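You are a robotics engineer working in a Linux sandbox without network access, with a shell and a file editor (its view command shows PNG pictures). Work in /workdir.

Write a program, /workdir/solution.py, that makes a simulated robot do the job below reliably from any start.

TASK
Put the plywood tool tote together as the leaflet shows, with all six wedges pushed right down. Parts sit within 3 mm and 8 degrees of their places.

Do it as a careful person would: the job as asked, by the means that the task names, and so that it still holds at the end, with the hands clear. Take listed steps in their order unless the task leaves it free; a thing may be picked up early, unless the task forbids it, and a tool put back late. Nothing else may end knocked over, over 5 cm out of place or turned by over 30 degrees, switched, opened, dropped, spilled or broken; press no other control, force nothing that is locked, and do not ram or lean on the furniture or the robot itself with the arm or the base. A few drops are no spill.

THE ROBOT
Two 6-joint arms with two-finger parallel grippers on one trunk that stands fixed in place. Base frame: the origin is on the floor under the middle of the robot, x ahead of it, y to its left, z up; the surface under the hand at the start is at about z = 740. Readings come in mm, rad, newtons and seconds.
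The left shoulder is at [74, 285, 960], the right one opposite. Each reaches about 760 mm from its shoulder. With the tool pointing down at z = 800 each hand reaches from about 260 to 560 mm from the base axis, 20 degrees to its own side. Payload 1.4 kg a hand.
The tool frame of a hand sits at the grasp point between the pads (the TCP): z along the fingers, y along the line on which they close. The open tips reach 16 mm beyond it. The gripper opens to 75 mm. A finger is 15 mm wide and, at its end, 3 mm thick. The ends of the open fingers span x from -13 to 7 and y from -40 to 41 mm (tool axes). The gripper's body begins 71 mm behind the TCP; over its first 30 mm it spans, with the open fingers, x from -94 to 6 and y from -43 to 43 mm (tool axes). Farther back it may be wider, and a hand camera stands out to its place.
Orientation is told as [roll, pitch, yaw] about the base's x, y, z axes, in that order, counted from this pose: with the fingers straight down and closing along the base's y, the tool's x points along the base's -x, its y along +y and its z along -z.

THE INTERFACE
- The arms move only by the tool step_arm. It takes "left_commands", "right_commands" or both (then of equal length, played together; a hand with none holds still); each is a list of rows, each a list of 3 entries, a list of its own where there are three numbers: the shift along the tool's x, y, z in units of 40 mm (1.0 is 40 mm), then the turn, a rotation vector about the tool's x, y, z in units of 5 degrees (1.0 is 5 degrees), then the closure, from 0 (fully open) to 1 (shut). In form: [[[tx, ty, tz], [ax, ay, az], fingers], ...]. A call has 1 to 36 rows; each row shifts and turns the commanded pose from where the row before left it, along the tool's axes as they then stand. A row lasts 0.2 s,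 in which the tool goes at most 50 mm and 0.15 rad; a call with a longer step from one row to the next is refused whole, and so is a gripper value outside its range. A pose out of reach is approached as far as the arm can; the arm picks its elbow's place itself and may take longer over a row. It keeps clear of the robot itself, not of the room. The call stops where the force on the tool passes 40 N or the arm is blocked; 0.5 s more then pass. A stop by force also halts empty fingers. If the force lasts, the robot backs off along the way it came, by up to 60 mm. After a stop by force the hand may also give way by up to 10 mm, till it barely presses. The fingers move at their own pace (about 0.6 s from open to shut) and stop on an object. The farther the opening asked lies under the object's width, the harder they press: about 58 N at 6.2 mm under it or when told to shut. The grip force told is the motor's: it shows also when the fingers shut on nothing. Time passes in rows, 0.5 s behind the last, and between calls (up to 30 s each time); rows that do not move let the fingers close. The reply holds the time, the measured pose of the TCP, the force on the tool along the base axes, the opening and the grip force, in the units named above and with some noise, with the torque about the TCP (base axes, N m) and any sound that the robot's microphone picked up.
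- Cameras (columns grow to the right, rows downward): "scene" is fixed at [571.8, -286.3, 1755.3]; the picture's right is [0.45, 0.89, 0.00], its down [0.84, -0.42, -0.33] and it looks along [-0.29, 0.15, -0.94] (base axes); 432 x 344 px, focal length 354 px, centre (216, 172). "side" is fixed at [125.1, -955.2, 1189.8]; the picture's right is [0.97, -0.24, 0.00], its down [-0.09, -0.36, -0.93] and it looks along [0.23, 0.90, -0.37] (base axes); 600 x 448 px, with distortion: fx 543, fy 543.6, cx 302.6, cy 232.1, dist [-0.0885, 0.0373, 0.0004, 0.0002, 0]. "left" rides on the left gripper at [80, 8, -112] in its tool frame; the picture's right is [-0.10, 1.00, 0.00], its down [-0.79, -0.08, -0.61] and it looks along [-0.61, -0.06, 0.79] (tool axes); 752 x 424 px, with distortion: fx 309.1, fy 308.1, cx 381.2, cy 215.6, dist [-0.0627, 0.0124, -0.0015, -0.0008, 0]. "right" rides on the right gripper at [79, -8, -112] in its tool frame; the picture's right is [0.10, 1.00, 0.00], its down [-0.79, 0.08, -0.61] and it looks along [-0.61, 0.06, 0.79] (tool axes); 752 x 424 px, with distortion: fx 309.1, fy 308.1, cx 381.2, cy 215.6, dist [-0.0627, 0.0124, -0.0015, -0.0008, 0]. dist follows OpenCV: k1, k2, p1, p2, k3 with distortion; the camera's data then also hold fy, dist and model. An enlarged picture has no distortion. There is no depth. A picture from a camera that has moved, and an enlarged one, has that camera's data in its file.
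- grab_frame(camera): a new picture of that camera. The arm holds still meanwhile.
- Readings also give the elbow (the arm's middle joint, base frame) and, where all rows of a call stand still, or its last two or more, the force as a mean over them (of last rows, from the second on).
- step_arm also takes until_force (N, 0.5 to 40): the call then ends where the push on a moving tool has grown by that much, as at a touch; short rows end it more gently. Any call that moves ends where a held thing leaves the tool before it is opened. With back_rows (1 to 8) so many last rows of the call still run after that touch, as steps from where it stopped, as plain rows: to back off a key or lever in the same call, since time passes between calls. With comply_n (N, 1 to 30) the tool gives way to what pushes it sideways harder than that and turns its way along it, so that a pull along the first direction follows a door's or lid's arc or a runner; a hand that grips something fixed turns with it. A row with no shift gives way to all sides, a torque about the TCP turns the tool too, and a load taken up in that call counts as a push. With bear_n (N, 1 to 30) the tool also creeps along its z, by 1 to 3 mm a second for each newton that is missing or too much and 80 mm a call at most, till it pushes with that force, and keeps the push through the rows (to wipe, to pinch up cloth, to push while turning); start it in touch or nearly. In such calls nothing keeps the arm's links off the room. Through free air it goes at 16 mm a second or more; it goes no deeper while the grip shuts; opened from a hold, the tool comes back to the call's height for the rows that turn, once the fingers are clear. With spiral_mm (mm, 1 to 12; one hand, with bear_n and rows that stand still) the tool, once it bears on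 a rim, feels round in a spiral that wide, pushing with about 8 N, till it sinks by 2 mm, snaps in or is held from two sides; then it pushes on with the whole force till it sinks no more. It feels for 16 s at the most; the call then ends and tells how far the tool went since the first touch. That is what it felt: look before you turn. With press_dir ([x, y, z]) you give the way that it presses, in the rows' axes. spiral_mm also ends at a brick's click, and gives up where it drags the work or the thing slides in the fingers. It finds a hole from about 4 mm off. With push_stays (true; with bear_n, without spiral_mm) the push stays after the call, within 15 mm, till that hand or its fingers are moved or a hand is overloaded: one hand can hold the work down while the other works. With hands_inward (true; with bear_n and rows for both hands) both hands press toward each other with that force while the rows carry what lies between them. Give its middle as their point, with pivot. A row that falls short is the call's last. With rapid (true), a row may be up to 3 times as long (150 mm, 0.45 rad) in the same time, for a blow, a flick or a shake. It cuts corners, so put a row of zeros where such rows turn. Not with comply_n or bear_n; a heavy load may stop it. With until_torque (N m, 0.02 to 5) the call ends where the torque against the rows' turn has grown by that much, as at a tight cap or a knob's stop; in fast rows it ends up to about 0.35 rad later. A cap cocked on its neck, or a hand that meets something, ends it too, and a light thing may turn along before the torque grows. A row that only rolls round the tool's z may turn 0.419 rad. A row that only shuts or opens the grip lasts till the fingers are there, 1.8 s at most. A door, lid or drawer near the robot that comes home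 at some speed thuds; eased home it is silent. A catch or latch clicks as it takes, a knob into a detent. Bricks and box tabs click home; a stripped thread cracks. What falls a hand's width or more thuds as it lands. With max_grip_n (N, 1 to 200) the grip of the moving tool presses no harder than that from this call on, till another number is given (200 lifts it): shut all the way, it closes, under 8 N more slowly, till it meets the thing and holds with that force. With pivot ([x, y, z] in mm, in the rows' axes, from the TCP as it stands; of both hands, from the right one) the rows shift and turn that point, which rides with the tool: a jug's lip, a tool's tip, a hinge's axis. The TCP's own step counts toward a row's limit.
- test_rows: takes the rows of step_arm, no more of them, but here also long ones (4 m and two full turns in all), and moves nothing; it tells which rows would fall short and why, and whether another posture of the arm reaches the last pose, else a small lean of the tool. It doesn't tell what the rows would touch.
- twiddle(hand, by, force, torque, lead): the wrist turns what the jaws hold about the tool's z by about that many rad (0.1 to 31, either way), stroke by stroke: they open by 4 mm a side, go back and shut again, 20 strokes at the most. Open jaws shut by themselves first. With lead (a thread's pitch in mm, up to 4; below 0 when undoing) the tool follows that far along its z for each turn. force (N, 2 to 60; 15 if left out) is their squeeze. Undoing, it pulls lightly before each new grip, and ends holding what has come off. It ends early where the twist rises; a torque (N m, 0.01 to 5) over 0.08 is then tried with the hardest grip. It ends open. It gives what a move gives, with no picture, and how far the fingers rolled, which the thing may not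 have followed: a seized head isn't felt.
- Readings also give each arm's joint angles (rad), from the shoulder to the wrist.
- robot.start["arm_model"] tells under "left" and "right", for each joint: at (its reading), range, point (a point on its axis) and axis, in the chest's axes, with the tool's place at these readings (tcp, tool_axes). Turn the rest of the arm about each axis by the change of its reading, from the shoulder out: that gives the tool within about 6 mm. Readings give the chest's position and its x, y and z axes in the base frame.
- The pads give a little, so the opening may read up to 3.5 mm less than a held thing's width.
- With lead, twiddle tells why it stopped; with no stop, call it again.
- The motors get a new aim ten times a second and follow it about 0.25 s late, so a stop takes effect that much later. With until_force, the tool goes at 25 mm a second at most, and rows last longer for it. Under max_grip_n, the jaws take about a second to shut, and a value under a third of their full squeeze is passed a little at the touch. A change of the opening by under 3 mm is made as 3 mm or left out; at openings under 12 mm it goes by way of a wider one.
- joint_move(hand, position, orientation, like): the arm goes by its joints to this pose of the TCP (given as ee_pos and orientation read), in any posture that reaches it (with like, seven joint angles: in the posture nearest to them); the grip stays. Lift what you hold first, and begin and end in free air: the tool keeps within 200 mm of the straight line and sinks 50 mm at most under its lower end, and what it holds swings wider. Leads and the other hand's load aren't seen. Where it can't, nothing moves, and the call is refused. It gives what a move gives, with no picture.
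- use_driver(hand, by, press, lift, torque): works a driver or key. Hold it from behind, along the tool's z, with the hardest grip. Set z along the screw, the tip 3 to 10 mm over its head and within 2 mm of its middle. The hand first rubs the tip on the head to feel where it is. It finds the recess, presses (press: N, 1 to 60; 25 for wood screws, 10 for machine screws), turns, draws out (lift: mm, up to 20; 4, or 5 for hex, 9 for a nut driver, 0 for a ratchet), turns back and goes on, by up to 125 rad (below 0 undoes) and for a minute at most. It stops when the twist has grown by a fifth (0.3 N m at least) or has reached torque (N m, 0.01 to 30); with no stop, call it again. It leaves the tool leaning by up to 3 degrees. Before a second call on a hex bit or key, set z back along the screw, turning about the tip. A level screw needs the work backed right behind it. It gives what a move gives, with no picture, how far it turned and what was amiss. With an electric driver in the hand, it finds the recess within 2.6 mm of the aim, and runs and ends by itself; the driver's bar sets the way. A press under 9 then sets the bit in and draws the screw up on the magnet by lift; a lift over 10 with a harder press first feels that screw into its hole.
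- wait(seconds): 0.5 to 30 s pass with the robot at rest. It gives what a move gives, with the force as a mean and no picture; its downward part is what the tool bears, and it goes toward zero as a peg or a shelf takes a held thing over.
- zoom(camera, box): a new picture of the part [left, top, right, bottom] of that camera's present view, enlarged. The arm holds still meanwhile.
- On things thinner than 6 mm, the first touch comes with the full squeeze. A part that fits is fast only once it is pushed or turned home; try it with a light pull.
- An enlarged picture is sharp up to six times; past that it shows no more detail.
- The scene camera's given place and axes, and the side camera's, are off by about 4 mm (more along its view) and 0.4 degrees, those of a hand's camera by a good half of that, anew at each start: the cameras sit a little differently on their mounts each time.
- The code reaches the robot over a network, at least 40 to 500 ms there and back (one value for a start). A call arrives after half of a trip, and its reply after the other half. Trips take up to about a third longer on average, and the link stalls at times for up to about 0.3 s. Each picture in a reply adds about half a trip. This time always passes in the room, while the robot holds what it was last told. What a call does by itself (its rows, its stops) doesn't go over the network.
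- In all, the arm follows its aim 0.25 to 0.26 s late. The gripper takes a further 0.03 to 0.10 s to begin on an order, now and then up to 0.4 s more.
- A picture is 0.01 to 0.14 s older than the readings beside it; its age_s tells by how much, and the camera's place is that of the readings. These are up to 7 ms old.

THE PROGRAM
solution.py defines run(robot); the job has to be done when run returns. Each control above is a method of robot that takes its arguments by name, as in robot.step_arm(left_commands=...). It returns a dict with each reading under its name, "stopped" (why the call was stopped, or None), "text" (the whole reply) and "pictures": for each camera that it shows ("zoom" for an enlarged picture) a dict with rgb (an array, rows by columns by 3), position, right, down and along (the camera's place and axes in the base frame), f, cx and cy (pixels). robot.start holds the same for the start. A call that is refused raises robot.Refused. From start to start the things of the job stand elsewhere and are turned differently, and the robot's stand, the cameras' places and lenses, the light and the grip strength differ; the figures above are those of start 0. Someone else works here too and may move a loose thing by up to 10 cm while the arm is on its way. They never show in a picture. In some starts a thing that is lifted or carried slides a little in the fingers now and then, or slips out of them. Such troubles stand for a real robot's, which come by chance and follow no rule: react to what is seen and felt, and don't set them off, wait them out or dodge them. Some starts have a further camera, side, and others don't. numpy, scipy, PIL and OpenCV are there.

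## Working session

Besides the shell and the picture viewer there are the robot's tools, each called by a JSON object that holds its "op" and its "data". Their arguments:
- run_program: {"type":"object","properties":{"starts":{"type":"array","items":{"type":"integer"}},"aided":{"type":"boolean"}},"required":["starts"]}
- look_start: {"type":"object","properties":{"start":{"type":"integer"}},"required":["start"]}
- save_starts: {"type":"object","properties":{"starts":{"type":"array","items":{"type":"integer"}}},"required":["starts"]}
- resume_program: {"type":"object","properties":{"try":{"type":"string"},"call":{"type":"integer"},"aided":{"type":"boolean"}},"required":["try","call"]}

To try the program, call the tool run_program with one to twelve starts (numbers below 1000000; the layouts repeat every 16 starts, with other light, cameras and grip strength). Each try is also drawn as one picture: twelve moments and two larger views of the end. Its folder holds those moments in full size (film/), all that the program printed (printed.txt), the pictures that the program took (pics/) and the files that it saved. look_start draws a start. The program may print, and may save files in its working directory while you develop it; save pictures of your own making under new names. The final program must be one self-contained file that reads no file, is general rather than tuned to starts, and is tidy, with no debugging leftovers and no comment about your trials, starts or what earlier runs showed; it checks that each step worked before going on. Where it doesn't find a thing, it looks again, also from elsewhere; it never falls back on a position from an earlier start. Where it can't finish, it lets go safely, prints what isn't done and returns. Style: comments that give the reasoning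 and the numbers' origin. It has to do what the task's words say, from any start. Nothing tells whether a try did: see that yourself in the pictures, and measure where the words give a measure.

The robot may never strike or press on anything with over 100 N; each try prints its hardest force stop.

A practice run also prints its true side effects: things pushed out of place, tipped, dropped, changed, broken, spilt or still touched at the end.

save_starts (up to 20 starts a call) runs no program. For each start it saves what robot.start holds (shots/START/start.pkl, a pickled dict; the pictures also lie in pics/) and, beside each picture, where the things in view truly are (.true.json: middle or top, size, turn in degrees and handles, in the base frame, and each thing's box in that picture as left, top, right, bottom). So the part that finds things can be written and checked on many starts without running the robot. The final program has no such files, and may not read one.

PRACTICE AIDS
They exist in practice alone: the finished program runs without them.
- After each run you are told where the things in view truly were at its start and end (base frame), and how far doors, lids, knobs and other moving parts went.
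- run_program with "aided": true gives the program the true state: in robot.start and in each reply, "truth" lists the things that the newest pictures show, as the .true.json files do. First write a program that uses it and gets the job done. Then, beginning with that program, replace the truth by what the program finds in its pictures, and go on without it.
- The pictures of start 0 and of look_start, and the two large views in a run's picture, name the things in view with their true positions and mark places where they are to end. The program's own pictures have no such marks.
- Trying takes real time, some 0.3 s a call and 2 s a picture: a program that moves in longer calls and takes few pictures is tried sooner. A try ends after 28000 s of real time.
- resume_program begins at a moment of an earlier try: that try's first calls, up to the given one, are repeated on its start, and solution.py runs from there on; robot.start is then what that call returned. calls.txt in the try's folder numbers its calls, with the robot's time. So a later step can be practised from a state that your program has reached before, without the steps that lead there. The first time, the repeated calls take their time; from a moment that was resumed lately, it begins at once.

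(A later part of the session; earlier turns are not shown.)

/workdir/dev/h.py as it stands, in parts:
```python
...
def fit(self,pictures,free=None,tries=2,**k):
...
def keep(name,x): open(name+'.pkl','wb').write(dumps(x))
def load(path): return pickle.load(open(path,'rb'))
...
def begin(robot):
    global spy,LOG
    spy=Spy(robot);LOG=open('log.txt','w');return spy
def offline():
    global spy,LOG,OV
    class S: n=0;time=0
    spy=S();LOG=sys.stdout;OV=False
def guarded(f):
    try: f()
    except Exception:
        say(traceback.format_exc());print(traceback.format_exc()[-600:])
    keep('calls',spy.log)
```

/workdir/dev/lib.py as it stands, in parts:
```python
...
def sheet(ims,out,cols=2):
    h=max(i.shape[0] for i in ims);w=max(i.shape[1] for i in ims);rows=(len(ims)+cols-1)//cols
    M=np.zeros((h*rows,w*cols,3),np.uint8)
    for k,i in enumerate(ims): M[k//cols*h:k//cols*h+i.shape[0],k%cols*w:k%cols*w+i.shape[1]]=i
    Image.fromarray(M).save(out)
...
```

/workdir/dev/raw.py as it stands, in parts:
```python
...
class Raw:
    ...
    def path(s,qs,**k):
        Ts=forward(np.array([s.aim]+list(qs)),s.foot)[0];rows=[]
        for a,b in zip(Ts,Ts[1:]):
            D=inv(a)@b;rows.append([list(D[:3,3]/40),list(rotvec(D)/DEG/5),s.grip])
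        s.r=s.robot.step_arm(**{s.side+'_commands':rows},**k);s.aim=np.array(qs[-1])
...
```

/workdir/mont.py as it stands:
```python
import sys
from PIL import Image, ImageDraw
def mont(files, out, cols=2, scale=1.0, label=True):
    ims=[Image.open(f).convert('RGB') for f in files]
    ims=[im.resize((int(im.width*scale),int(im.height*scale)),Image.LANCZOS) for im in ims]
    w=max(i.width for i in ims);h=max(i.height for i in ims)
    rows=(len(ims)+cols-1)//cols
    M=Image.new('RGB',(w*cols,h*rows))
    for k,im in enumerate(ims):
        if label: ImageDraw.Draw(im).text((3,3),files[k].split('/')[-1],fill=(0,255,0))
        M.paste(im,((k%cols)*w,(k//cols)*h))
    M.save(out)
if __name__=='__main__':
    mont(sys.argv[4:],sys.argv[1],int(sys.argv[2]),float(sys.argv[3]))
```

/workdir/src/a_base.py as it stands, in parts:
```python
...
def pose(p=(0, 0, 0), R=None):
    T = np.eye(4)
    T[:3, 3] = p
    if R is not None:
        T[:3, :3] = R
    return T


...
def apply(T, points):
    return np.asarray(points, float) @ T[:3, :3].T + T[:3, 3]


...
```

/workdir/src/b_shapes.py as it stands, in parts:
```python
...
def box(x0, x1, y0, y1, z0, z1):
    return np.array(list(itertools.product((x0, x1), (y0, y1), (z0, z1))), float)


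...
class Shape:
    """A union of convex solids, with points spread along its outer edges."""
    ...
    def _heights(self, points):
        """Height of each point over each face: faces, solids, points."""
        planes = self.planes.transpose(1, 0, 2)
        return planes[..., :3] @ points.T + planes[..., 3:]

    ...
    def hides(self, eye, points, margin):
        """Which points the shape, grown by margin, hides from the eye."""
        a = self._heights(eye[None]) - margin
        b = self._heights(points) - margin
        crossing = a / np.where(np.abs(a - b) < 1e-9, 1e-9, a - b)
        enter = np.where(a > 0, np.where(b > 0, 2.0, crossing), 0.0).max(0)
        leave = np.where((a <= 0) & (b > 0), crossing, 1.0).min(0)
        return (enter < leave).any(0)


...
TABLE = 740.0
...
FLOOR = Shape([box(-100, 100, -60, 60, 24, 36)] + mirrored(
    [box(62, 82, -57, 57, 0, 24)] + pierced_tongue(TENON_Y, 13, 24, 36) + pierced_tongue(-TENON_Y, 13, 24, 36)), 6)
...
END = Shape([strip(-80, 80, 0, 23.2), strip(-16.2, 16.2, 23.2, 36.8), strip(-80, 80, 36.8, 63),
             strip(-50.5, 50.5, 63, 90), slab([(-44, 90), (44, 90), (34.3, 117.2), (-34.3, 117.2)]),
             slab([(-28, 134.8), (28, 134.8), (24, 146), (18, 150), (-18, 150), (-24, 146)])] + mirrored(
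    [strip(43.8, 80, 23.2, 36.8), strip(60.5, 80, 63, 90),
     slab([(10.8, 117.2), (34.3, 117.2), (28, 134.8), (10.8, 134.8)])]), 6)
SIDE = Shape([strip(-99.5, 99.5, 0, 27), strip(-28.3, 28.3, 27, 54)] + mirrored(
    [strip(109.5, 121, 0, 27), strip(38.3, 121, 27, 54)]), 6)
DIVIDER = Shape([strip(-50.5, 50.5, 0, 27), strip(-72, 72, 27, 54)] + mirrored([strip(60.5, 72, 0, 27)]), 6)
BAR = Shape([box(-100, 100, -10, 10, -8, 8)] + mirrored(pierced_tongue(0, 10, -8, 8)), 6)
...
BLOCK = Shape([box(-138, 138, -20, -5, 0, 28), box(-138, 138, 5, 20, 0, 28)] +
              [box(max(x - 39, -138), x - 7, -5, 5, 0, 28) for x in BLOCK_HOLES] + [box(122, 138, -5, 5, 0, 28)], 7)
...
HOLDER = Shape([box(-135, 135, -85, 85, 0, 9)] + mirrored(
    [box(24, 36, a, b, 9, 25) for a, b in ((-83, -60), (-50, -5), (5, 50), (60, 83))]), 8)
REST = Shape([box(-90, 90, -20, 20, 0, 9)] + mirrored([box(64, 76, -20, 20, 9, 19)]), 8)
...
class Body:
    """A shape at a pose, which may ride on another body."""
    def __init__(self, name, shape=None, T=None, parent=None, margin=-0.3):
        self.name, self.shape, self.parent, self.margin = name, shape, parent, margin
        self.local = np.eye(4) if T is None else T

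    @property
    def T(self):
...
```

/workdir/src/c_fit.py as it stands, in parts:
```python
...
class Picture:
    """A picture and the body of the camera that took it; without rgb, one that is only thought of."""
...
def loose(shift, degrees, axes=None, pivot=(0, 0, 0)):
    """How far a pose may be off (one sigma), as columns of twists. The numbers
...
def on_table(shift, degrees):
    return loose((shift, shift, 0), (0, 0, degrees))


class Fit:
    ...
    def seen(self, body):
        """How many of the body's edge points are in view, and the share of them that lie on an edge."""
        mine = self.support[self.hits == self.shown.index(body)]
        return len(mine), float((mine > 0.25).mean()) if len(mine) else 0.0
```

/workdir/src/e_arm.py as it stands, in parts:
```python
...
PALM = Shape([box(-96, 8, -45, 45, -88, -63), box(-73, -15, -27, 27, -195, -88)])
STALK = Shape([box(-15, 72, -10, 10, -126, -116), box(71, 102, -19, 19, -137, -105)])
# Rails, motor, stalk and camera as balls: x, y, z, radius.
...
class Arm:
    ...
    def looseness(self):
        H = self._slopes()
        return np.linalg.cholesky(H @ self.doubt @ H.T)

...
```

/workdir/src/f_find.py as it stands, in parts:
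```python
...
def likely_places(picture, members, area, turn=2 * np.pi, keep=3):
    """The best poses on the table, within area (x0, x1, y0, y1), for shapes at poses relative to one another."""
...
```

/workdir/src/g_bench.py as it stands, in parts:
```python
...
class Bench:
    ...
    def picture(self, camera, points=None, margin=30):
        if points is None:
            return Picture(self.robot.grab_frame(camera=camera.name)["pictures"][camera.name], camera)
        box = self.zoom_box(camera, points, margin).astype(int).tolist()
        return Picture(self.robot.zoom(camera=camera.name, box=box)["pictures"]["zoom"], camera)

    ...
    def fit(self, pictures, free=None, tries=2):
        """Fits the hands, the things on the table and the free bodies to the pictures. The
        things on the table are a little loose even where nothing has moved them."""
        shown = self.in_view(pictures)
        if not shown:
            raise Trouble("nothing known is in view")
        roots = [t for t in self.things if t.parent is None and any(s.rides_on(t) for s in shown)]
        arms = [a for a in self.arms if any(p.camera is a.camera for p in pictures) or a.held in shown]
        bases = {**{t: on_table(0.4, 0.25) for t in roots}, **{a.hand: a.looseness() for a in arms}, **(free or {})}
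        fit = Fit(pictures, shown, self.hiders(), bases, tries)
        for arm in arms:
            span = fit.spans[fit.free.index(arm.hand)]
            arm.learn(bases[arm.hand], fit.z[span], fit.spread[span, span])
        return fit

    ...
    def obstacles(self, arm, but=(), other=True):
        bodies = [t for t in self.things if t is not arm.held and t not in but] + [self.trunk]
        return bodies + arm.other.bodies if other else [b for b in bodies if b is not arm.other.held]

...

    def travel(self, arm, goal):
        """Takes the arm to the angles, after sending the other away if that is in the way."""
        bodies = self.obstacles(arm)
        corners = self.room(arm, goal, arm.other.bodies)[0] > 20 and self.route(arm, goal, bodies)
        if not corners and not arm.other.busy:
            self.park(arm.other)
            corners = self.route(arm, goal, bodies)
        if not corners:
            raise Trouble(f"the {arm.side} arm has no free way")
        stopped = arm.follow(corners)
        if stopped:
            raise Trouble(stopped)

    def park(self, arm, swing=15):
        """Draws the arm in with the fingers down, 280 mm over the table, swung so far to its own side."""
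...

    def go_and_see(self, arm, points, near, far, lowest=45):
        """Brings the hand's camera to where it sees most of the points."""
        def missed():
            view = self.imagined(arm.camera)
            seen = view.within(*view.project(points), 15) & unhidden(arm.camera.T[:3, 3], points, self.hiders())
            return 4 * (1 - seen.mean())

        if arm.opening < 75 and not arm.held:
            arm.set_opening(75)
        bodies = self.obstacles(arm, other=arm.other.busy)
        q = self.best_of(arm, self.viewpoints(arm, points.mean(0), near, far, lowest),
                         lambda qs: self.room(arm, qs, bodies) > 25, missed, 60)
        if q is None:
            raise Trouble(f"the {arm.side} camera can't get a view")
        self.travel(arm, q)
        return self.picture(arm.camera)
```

View /workdir/runs/011_start3/film.png

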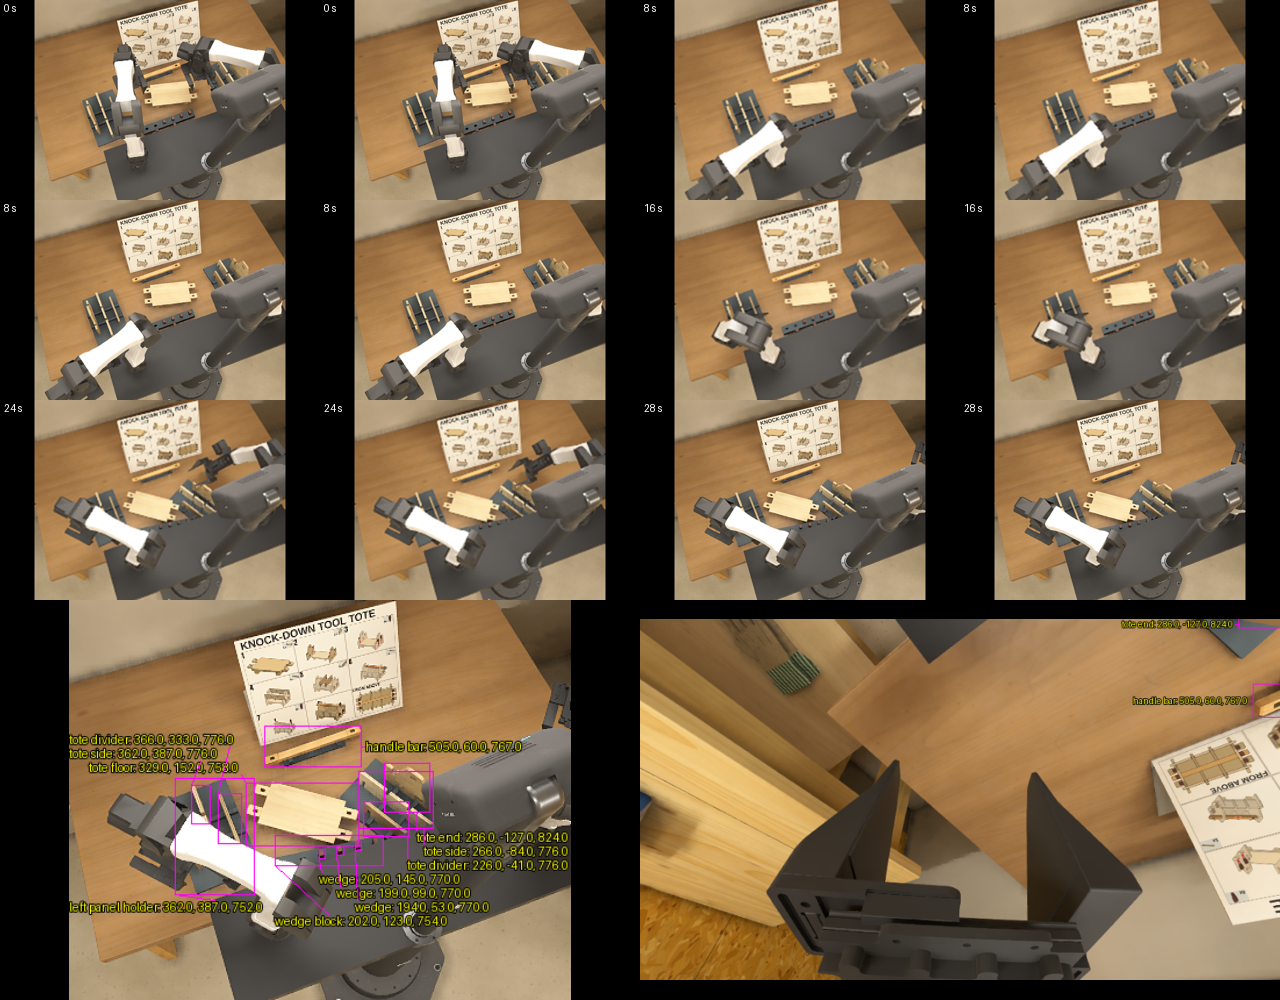

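```bash
cd /workdir; python - <<'E'
import re
p='src/e_arm.py';s=open(p).read()
s=s.replace("STALK = Shape([box(-15, 72, -10, 10, -126, -116), box(71, 102, -19, 19, -137, -105)])","STALK = Shape([box(-15, 72, -10, 10, -126, -116), box(71, 102, -19, 19, -137, -105)])")
open(p,'w').write(s)
p='src/b_shapes.py';s=open(p).read()
s=s.replace('''        """Which points the shape, grown by margin, hides from the eye."""
        a = self._heights(eye[None]) - margin
''','''        """Which points the shape, grown by margin, hides from the eye; a camera's own housing hides none."""
        a = self._heights(eye[None]) - margin
        if a.max(0).min() < 0:
            return np.zeros(len(points), bool)
''')
s=s.replace('''        self.local = np.eye(4) if T is None else T
''','''        self.local = np.eye(4) if T is None else T
        self.slack = 1.5        # mm by which its place on the table may be off
''')
open(p,'w').write(s)
p='src/g_bench.py';s=open(p).read()
s=s.replace('''        bases = {**{t: on_table(0.4, 0.25) for t in roots}, **{a.hand: a.looseness() for a in arms}, **(free or {})}
''','''        bases = {t: on_table(t.slack, t.slack / 2) for t in roots}
        bases.update({**{a.hand: a.looseness() for a in arms}, **(free or {})})
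''')
s=s.replace('''    def go_and_see(self, arm, points, near, far, lowest=45):
        """Brings the hand's camera to where it sees most of the points."""''','''    def go_and_see(self, arm, points, near, far, lowest=45, unknown=0):
        """Brings the hand's camera to where it sees most of the points. Things not found yet may be so high."""''')
s=s.replace('''        bodies = self.obstacles(arm, other=arm.other.busy)
        q = self''','''        unseen = [Body("", Shape([box(150, 900, -700, 700, TABLE - 50, TABLE + unknown)]))] if unknown else []
        bodies = self.obstacles(arm, other=arm.other.busy) + unseen
        q = self''')
s=s.replace("        self.travel(arm, q)\n        return self.picture","        self.travel(arm, q, unseen)\n        return self.picture")
s=s.replace('''    def travel(self, arm, goal):''','''    def travel(self, arm, goal, unseen=()):''')
s=s.replace('''        bodies = self.obstacles(arm)
        corners = self.room''','''        bodies = self.obstacles(arm) + list(unseen)
        corners = self.room''')
open(p,'w').write(s)
E
cat > solution.py <<'E'
import sys; sys.path.insert(0,'/workdir/dev')
import h
from h import *
def run(robot):
    robot=begin(robot)
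    def main():
        b=Bench(robot)
        for arm in b.arms:
            Fit([Picture(robot.start["pictures"][arm.side], arm.camera)], arm.fingers, arm.fingers, {arm.camera: loose(2.3, 0.23)})
        for arm in b.arms: b.park(arm,105)
        ov=b.picture(b.scene);keep('ov',(b,ov,robot.truth))
        I=np.eye(4);area=(190,720,-560,560)
        across=lambda y:pose((0,y,9))
        sets=[('floor',[(FLOOR,I)],np.pi,1),('block',[(BLOCK,I)],np.pi,1),('rest',[(REST,I),(BAR,pose((0,0,27)))],np.pi,1)]
        zs=[]
        for name,members,turn,n in sets+[('holder',[(HOLDER,I),(END,across(55)),(SIDE,across(0)),(DIVIDER,across(-55))],2*np.pi,s) for s in (1,-1)]:
            a=area if name!='holder' else (250,650,120,560) if n>0 else (250,650,-560,-120)
            for T in likely_places(ov,members,a,turn):
                root=Body(name,members[0][0],T);bs=[root]+[Body('p',s,t,root) for s,t in members[1:]]
                b.things+=bs
                z=b.picture(b.scene,np.vstack([apply(x.T,x.shape.corners) for x in bs]),25)
                f=b.fit([z],{root:on_table(8,3)},3)
                if f.seen(root)[1]>.45: zs.append(z);break
                b.things=b.things[:-len(bs)]
            if name=='block': block=root
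        b.fit(zs,{**{t:on_table(6,1) for t in b.things if t.parent is None},b.scene:loose((4,4,6),.4)})
        zs.append(b.picture(b.scene,apply(block.T,box(-200,200,-80,80,0,40)),10))
        keep('zs',(b,zs))
        for arm in b.arms:
            pts=apply(block.T,box(-1,1,-60,60,10,30))+arm.sign*Y*np.array([0,180]*4)[:,None]
            p=b.go_and_see(arm,pts,260,340,55,50 if len(zs)==6 else 160)
            b.fit([p],None,3)
            keep('hand_'+arm.side,(b,p))
            b.park(arm,40)
    guarded(main)
E
```

```text
(no output)
```

{"op": "run_program", "data": {"starts": [0,3]}}

```text
start 0: the program ran to its end; ended at 29 s after 15 calls; force stops 0; side effects: none; picture: runs/012_start0/film.png
truly, at the start (base frame, mm): tote floor middle [372.0, -170.0, 758.0], turned -85.0 degrees; handle bar middle [495.0, -148.0, 767.0], turned -97.0 degrees; tote end middle [362.0, 258.0, 824.0], turned -12.0 degrees; tote side middle [350.0, 205.0, 776.0], turned -12.0 degrees; tote divider middle [338.0, 151.0, 776.0], turned -12.0 degrees; tote end middle [379.0, -508.0, 824.0], turned -9.0 degrees; tote side middle [387.0, -454.0, 776.0], turned -9.0 degrees; tote divider middle [396.0, -399.0, 776.0], turned -9.0 degrees; wedge middle [187.0, 28.0, 763.0], turned -118.0 degrees; wedge middle [252.0, -7.0, 763.0], turned -114.0 degrees; wedge middle [188.0, -106.0, 763.0], turned 28.0 degrees; wedge middle [220.0, -143.0, 770.0], turned -90.0 degrees; wedge middle [276.0, -216.0, 746.0], turned -10.0 degrees; wedge middle [220.0, -235.0, 770.0], turned -90.0 degrees; right panel holder middle [387.0, -454.0, 752.0], turned -99.0 degrees; wedge block middle [220.0, -120.0, 754.0], turned -90.0 degrees
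truly, at the end (base frame, mm): tote floor middle [372.0, -170.0, 758.0], turned -85.0 degrees; handle bar middle [495.0, -148.0, 767.0], turned -97.0 degrees; tote end middle [362.0, 258.0, 824.0], turned -12.0 degrees; tote side middle [350.0, 205.0, 776.0], turned -12.0 degrees; tote divider middle [338.0, 151.0, 776.0], turned -12.0 degrees; tote end middle [379.0, -508.0, 824.0], turned -9.0 degrees; tote side middle [387.0, -454.0, 776.0], turned -9.0 degrees; tote divider middle [396.0, -399.0, 776.0], turned -9.0 degrees; wedge middle [187.0, 28.0, 763.0], turned -118.0 degrees; wedge middle [252.0, -7.0, 763.0], turned -114.0 degrees; wedge middle [188.0, -106.0, 763.0], turned 28.0 degrees; wedge middle [220.0, -143.0, 770.0], turned -90.0 degrees; wedge middle [276.0, -216.0, 746.0], turned -10.0 degrees; wedge middle [220.0, -235.0, 770.0], turned -90.0 degrees; right panel holder middle [387.0, -454.0, 752.0], turned -99.0 degrees; left panel holder middle [350.0, 205.0, 752.0], turned -102.0 degrees

start 3: the program ran to its end; ended at 31 s after 17 calls; force stops 0; side effects: none; picture: runs/012_start3/film.png
truly, at the start (base frame, mm): tote floor middle [363.0, 34.0, 758.0], turned 77.0 degrees; handle bar middle [505.0, 60.0, 767.0], turned -88.0 degrees; tote end middle [359.0, 442.0, 824.0], turned 4.0 degrees; tote side middle [362.0, 387.0, 776.0], turned 4.0 degrees; tote divider middle [366.0, 333.0, 776.0], turned 4.0 degrees; tote end middle [332.0, -348.0, 824.0], turned 6.0 degrees; tote side middle [326.0, -293.0, 776.0], turned 6.0 degrees; tote divider middle [320.0, -238.0, 776.0], turned 6.0 degrees; wedge middle [193.0, 167.0, 763.0], turned -171.0 degrees; wedge middle [191.0, 75.0, 763.0], turned -98.0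 degrees; wedge middle [224.0, 119.0, 770.0], turned -89.0 degrees; wedge middle [225.0, 73.0, 770.0], turned -89.0 degrees; wedge middle [225.0, 27.0, 770.0], turned -89.0 degrees; wedge middle [225.0, -19.0, 770.0], turned -89.0 degrees; wedge block middle [224.0, 96.0, 754.0], turned -89.0 degrees; left panel holder middle [362.0, 387.0, 752.0], turned -86.0 degrees
truly, at the end (base frame, mm): tote floor middle [363.0, 34.0, 758.0], turned 77.0 degrees; handle bar middle [505.0, 60.0, 767.0], turned -88.0 degrees; tote end middle [359.0, 442.0, 824.0], turned 4.0 degrees; tote side middle [362.0, 387.0, 776.0], turned 4.0 degrees; tote divider middle [366.0, 333.0, 776.0], turned 4.0 degrees; tote end middle [332.0, -348.0, 824.0], turned 6.0 degrees; tote side middle [326.0, -293.0, 776.0], turned 6.0 degrees; tote divider middle [320.0, -238.0, 776.0], turned 6.0 degrees; wedge middle [193.0, 167.0, 763.0], turned -171.0 degrees; wedge middle [191.0, 75.0, 763.0], turned -98.0 degrees; wedge middle [224.0, 119.0, 770.0], turned -89.0 degrees; wedge middle [225.0, 73.0, 770.0], turned -89.0 degrees; wedge middle [225.0, 27.0, 770.0], turned -89.0 degrees; wedge middle [225.0, -19.0, 770.0], turned -89.0 degrees; right panel holder middle [326.0, -293.0, 752.0], turned -84.0 degrees; left panel holder middle [362.0, 387.0, 752.0], turned -86.0 degrees
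```

```bash
cd /workdir; cut -c1-420 runs/012_start0/log.txt | tail -3; cut -c1-420 runs/012_start3/log.txt; python mont.py tmp/m1.png 2 0.9 $(ls runs/012_start0/o*.jpg | tail -2) $(ls runs/012_start3/o*.jpg | tail -2) runs/012_start3/pics/004_scene.png $(ls runs/012_start3/o0008*.jpg)
```

```text
[   8    8.6]   fit 0008_6 scene+scene+scene+scene+scene 0.5s floor:[-1.1,0.0,0.0][0.0,0.0,0.0] block:[-2.3,0.4,0.0][0.0,0.0,0.0] rest:[-0.1,0.2,0.0][0.0,0.0,0.1] holder:[-0.9,4.3,0.0][0.0,0.0,0.1] holder:[-0.5,-1.3,0.0][0.0,0.0,-0.1] | floor685/0.76 block254/0.88 rest162/0.98 p295/0.86 holde225/0.94 p221/0.88 p201/0.98 p121/1.00 holde225/0.93 p229/0.93 p197/0.96 p116/0.97
[  11   17.4]   fit 0011_7 left 0.1s lefthand:[-4.2,0.1,-5.2][0.7,-0.7,-2.9] | floor155/0.82 block90/0.96 rest48/0.67 p117/0.97 holde66/0.59 p21/0.95
[  14   24.5]   fit 0014_8 right 0.1s righthand:[-1.4,6.4,4.8][2.5,-1.6,2.6] | floor128/0.93 block149/0.96 rest43/0.88 p77/0.97 holde71/0.75 p56/0.89 p53/0.92
[   4    8.2]   fit 0004_1 scene 0.0s floor:[-1.9,-0.9,0.0][0.0,0.0,0.2] | floor317/0.91
[   5    8.2]   fit 0005_2 scene 0.1s block:[0.8,1.8,0.0][0.0,0.0,-0.1] | floor159/0.89 block92/0.80
[   6    8.2]   fit 0006_3 scene 0.1s rest:[-0.8,1.2,0.0][0.0,0.0,1.4] | floor79/0.97 rest67/0.99 p183/0.97
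[   7    8.2]   fit 0007_4 scene 0.1s holder:[-2.7,1.7,0.0][0.0,0.0,-0.5] | floor73/0.84 holde188/0.93 p196/0.78 p149/0.87 p80/1.00
[   8    8.2]   fit 0008_5 scene 0.2s holder:[-5.3,-3.1,0.0][0.0,0.0,2.1] | floor88/0.84 block16/0.81 holde203/0.12 p198/0.03 p184/0.27 p118/0.21
[   9    8.2]   fit 0009_6 scene 0.1s holder:[-3.6,-9.7,0.0][0.0,0.0,-0.7] | floor129/0.92 block80/0.78 rest11/1.00 holde112/0.13 p201/0.15 p201/0.10 p119/0.04
[  10    8.2]   fit 0010_7 scene 0.1s holder:[-6.0,-5.7,0.0][0.0,0.0,3.1] | floor99/0.85 block10/0.70 holde170/0.61 p197/0.69 p166/0.61 p120/0.44
[  10    8.2]   fit 0010_8 scene+scene+scene+scene+scene 0.4s floor:[-1.5,-0.4,0.0][0.0,0.0,0.1] block:[-1.7,-0.5,0.0][0.0,0.0,0.2] rest:[-1.4,-0.1,0.0][0.0,0.0,0.0] holder:[-1.6,1.1,0.0][0.0,0.0,0.0] holder:[-0.8,-1.3,0.0][0.0,0.0,0.2] | floor727/0.89 block158/0.81 rest135/0.99 p280/0.99 holde188/0.89 p199/0.81 p151/0.87 p82/1.00 holde171/0.59 p204/0.66 p170/0.60 p121/0.43
[  13   16.5]   fit 0013_9 left 0.2s lefthand:[8.8,12.4,7.7][-0.9,-1.5,2.3] | floor165/0.80 block176/0.86 holde150/0.94 p120/0.89 p129/0.88 p79/0.92
[  16   26.3]   fit 0016_0 right 0.1s righthand:[7.0,0.3,-5.6][-1.9,1.1,0.2] | floor268/0.94 block115/0.81 rest44/0.93 p119/0.99 holde103/0.92 p46/0.89 p60/0.98 holde12/1.00
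```

View /workdir/tmp/m1.png

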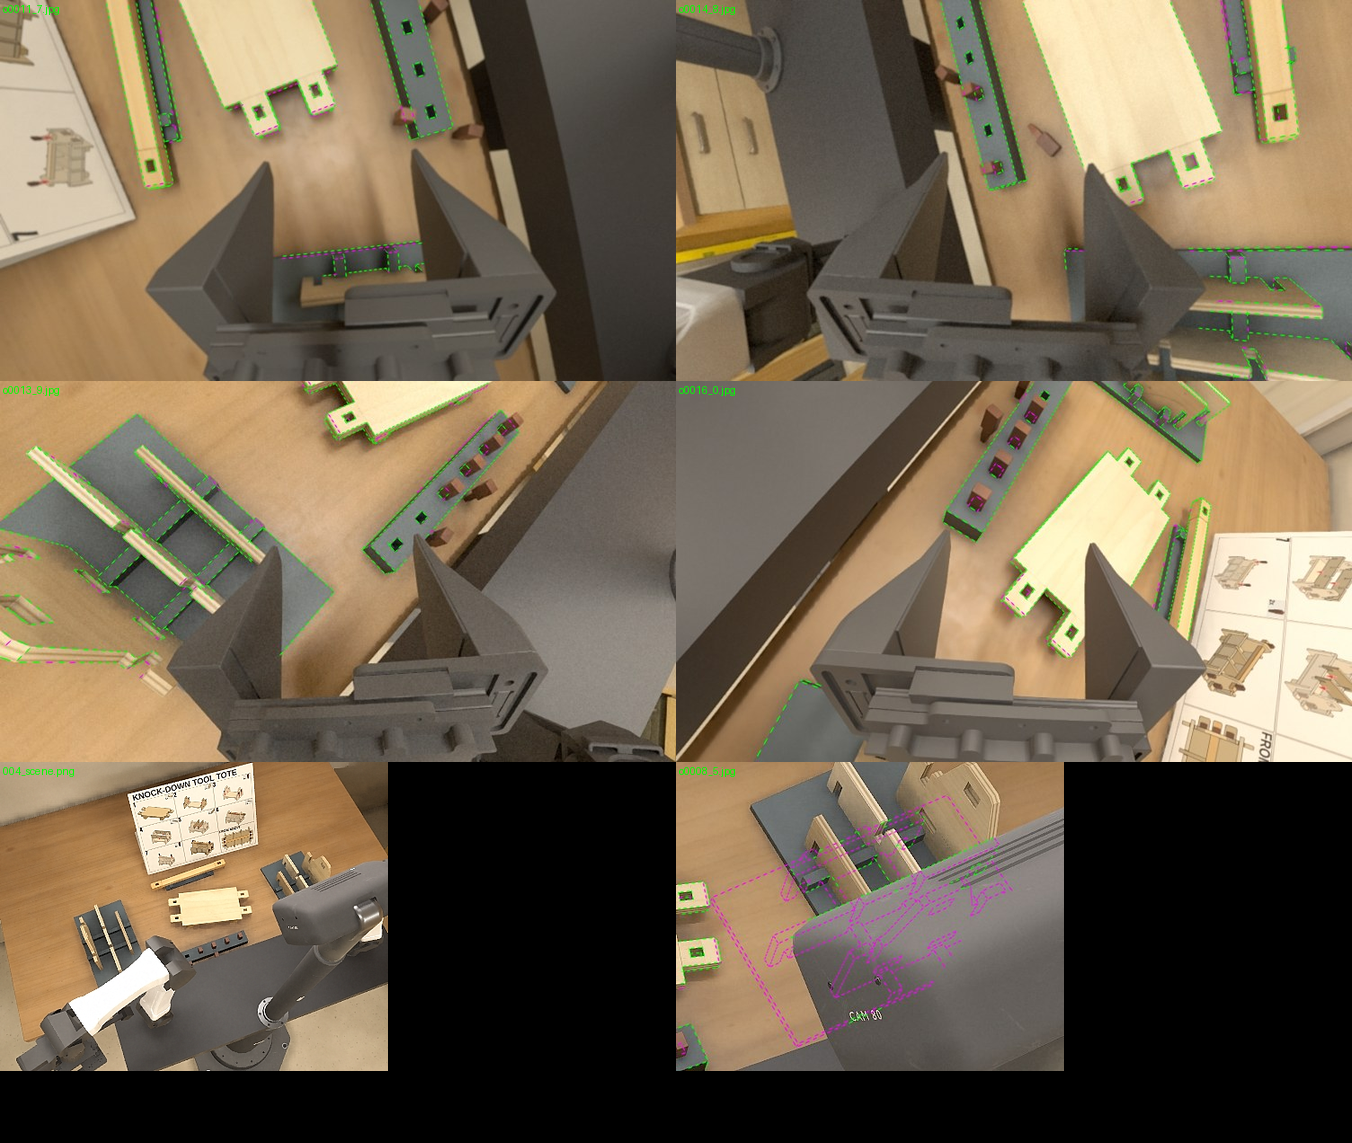

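```bash
cd /workdir/dev; cat > t7.py <<'E'
from h import *
offline()
ims=[]
for s in (0,3):
    b,zs=load(f'../runs/012_start{s}/zs.pkl')
    b2,p=load(f'../runs/012_start{s}/hand_left.pkl')
    b3,p3=load(f'../runs/012_start{s}/hand_right.pkl')
    for pic in (zs[-1],p,p3):
        r,g,bl=cv2.split(np.log(cv2.GaussianBlur(pic.rgb.astype(np.float32),(0,0),.7)+6))
        u,v=r-g,g-bl
        warm=(u>.15)&(v>.15)
        u0,v0=np.median(u[warm]),np.median(v[warm]);print(s,u0,v0)
        w=(u-u0)-.45*(v-v0)
        W=np.clip(w/.35*255,0,255).astype(np.uint8)
        ims+=[pic.rgb,np.dstack([W,W,W])]
sheet([cv2.resize(i,None,fx=.6 if i.shape[1]>500 else .75,fy=.6 if i.shape[1]>500 else .75,interpolation=cv2.INTER_AREA) for i in ims],'../tmp/m1.png',4)
E
python t7.py
```

```text
0 0.25723004 0.33722723
0 0.26460958 0.4085338
0 0.23628521 0.39004278
3 0.2677431 0.35054588
3 0.27793598 0.43565965
3 0.27652264 0.38353586
```

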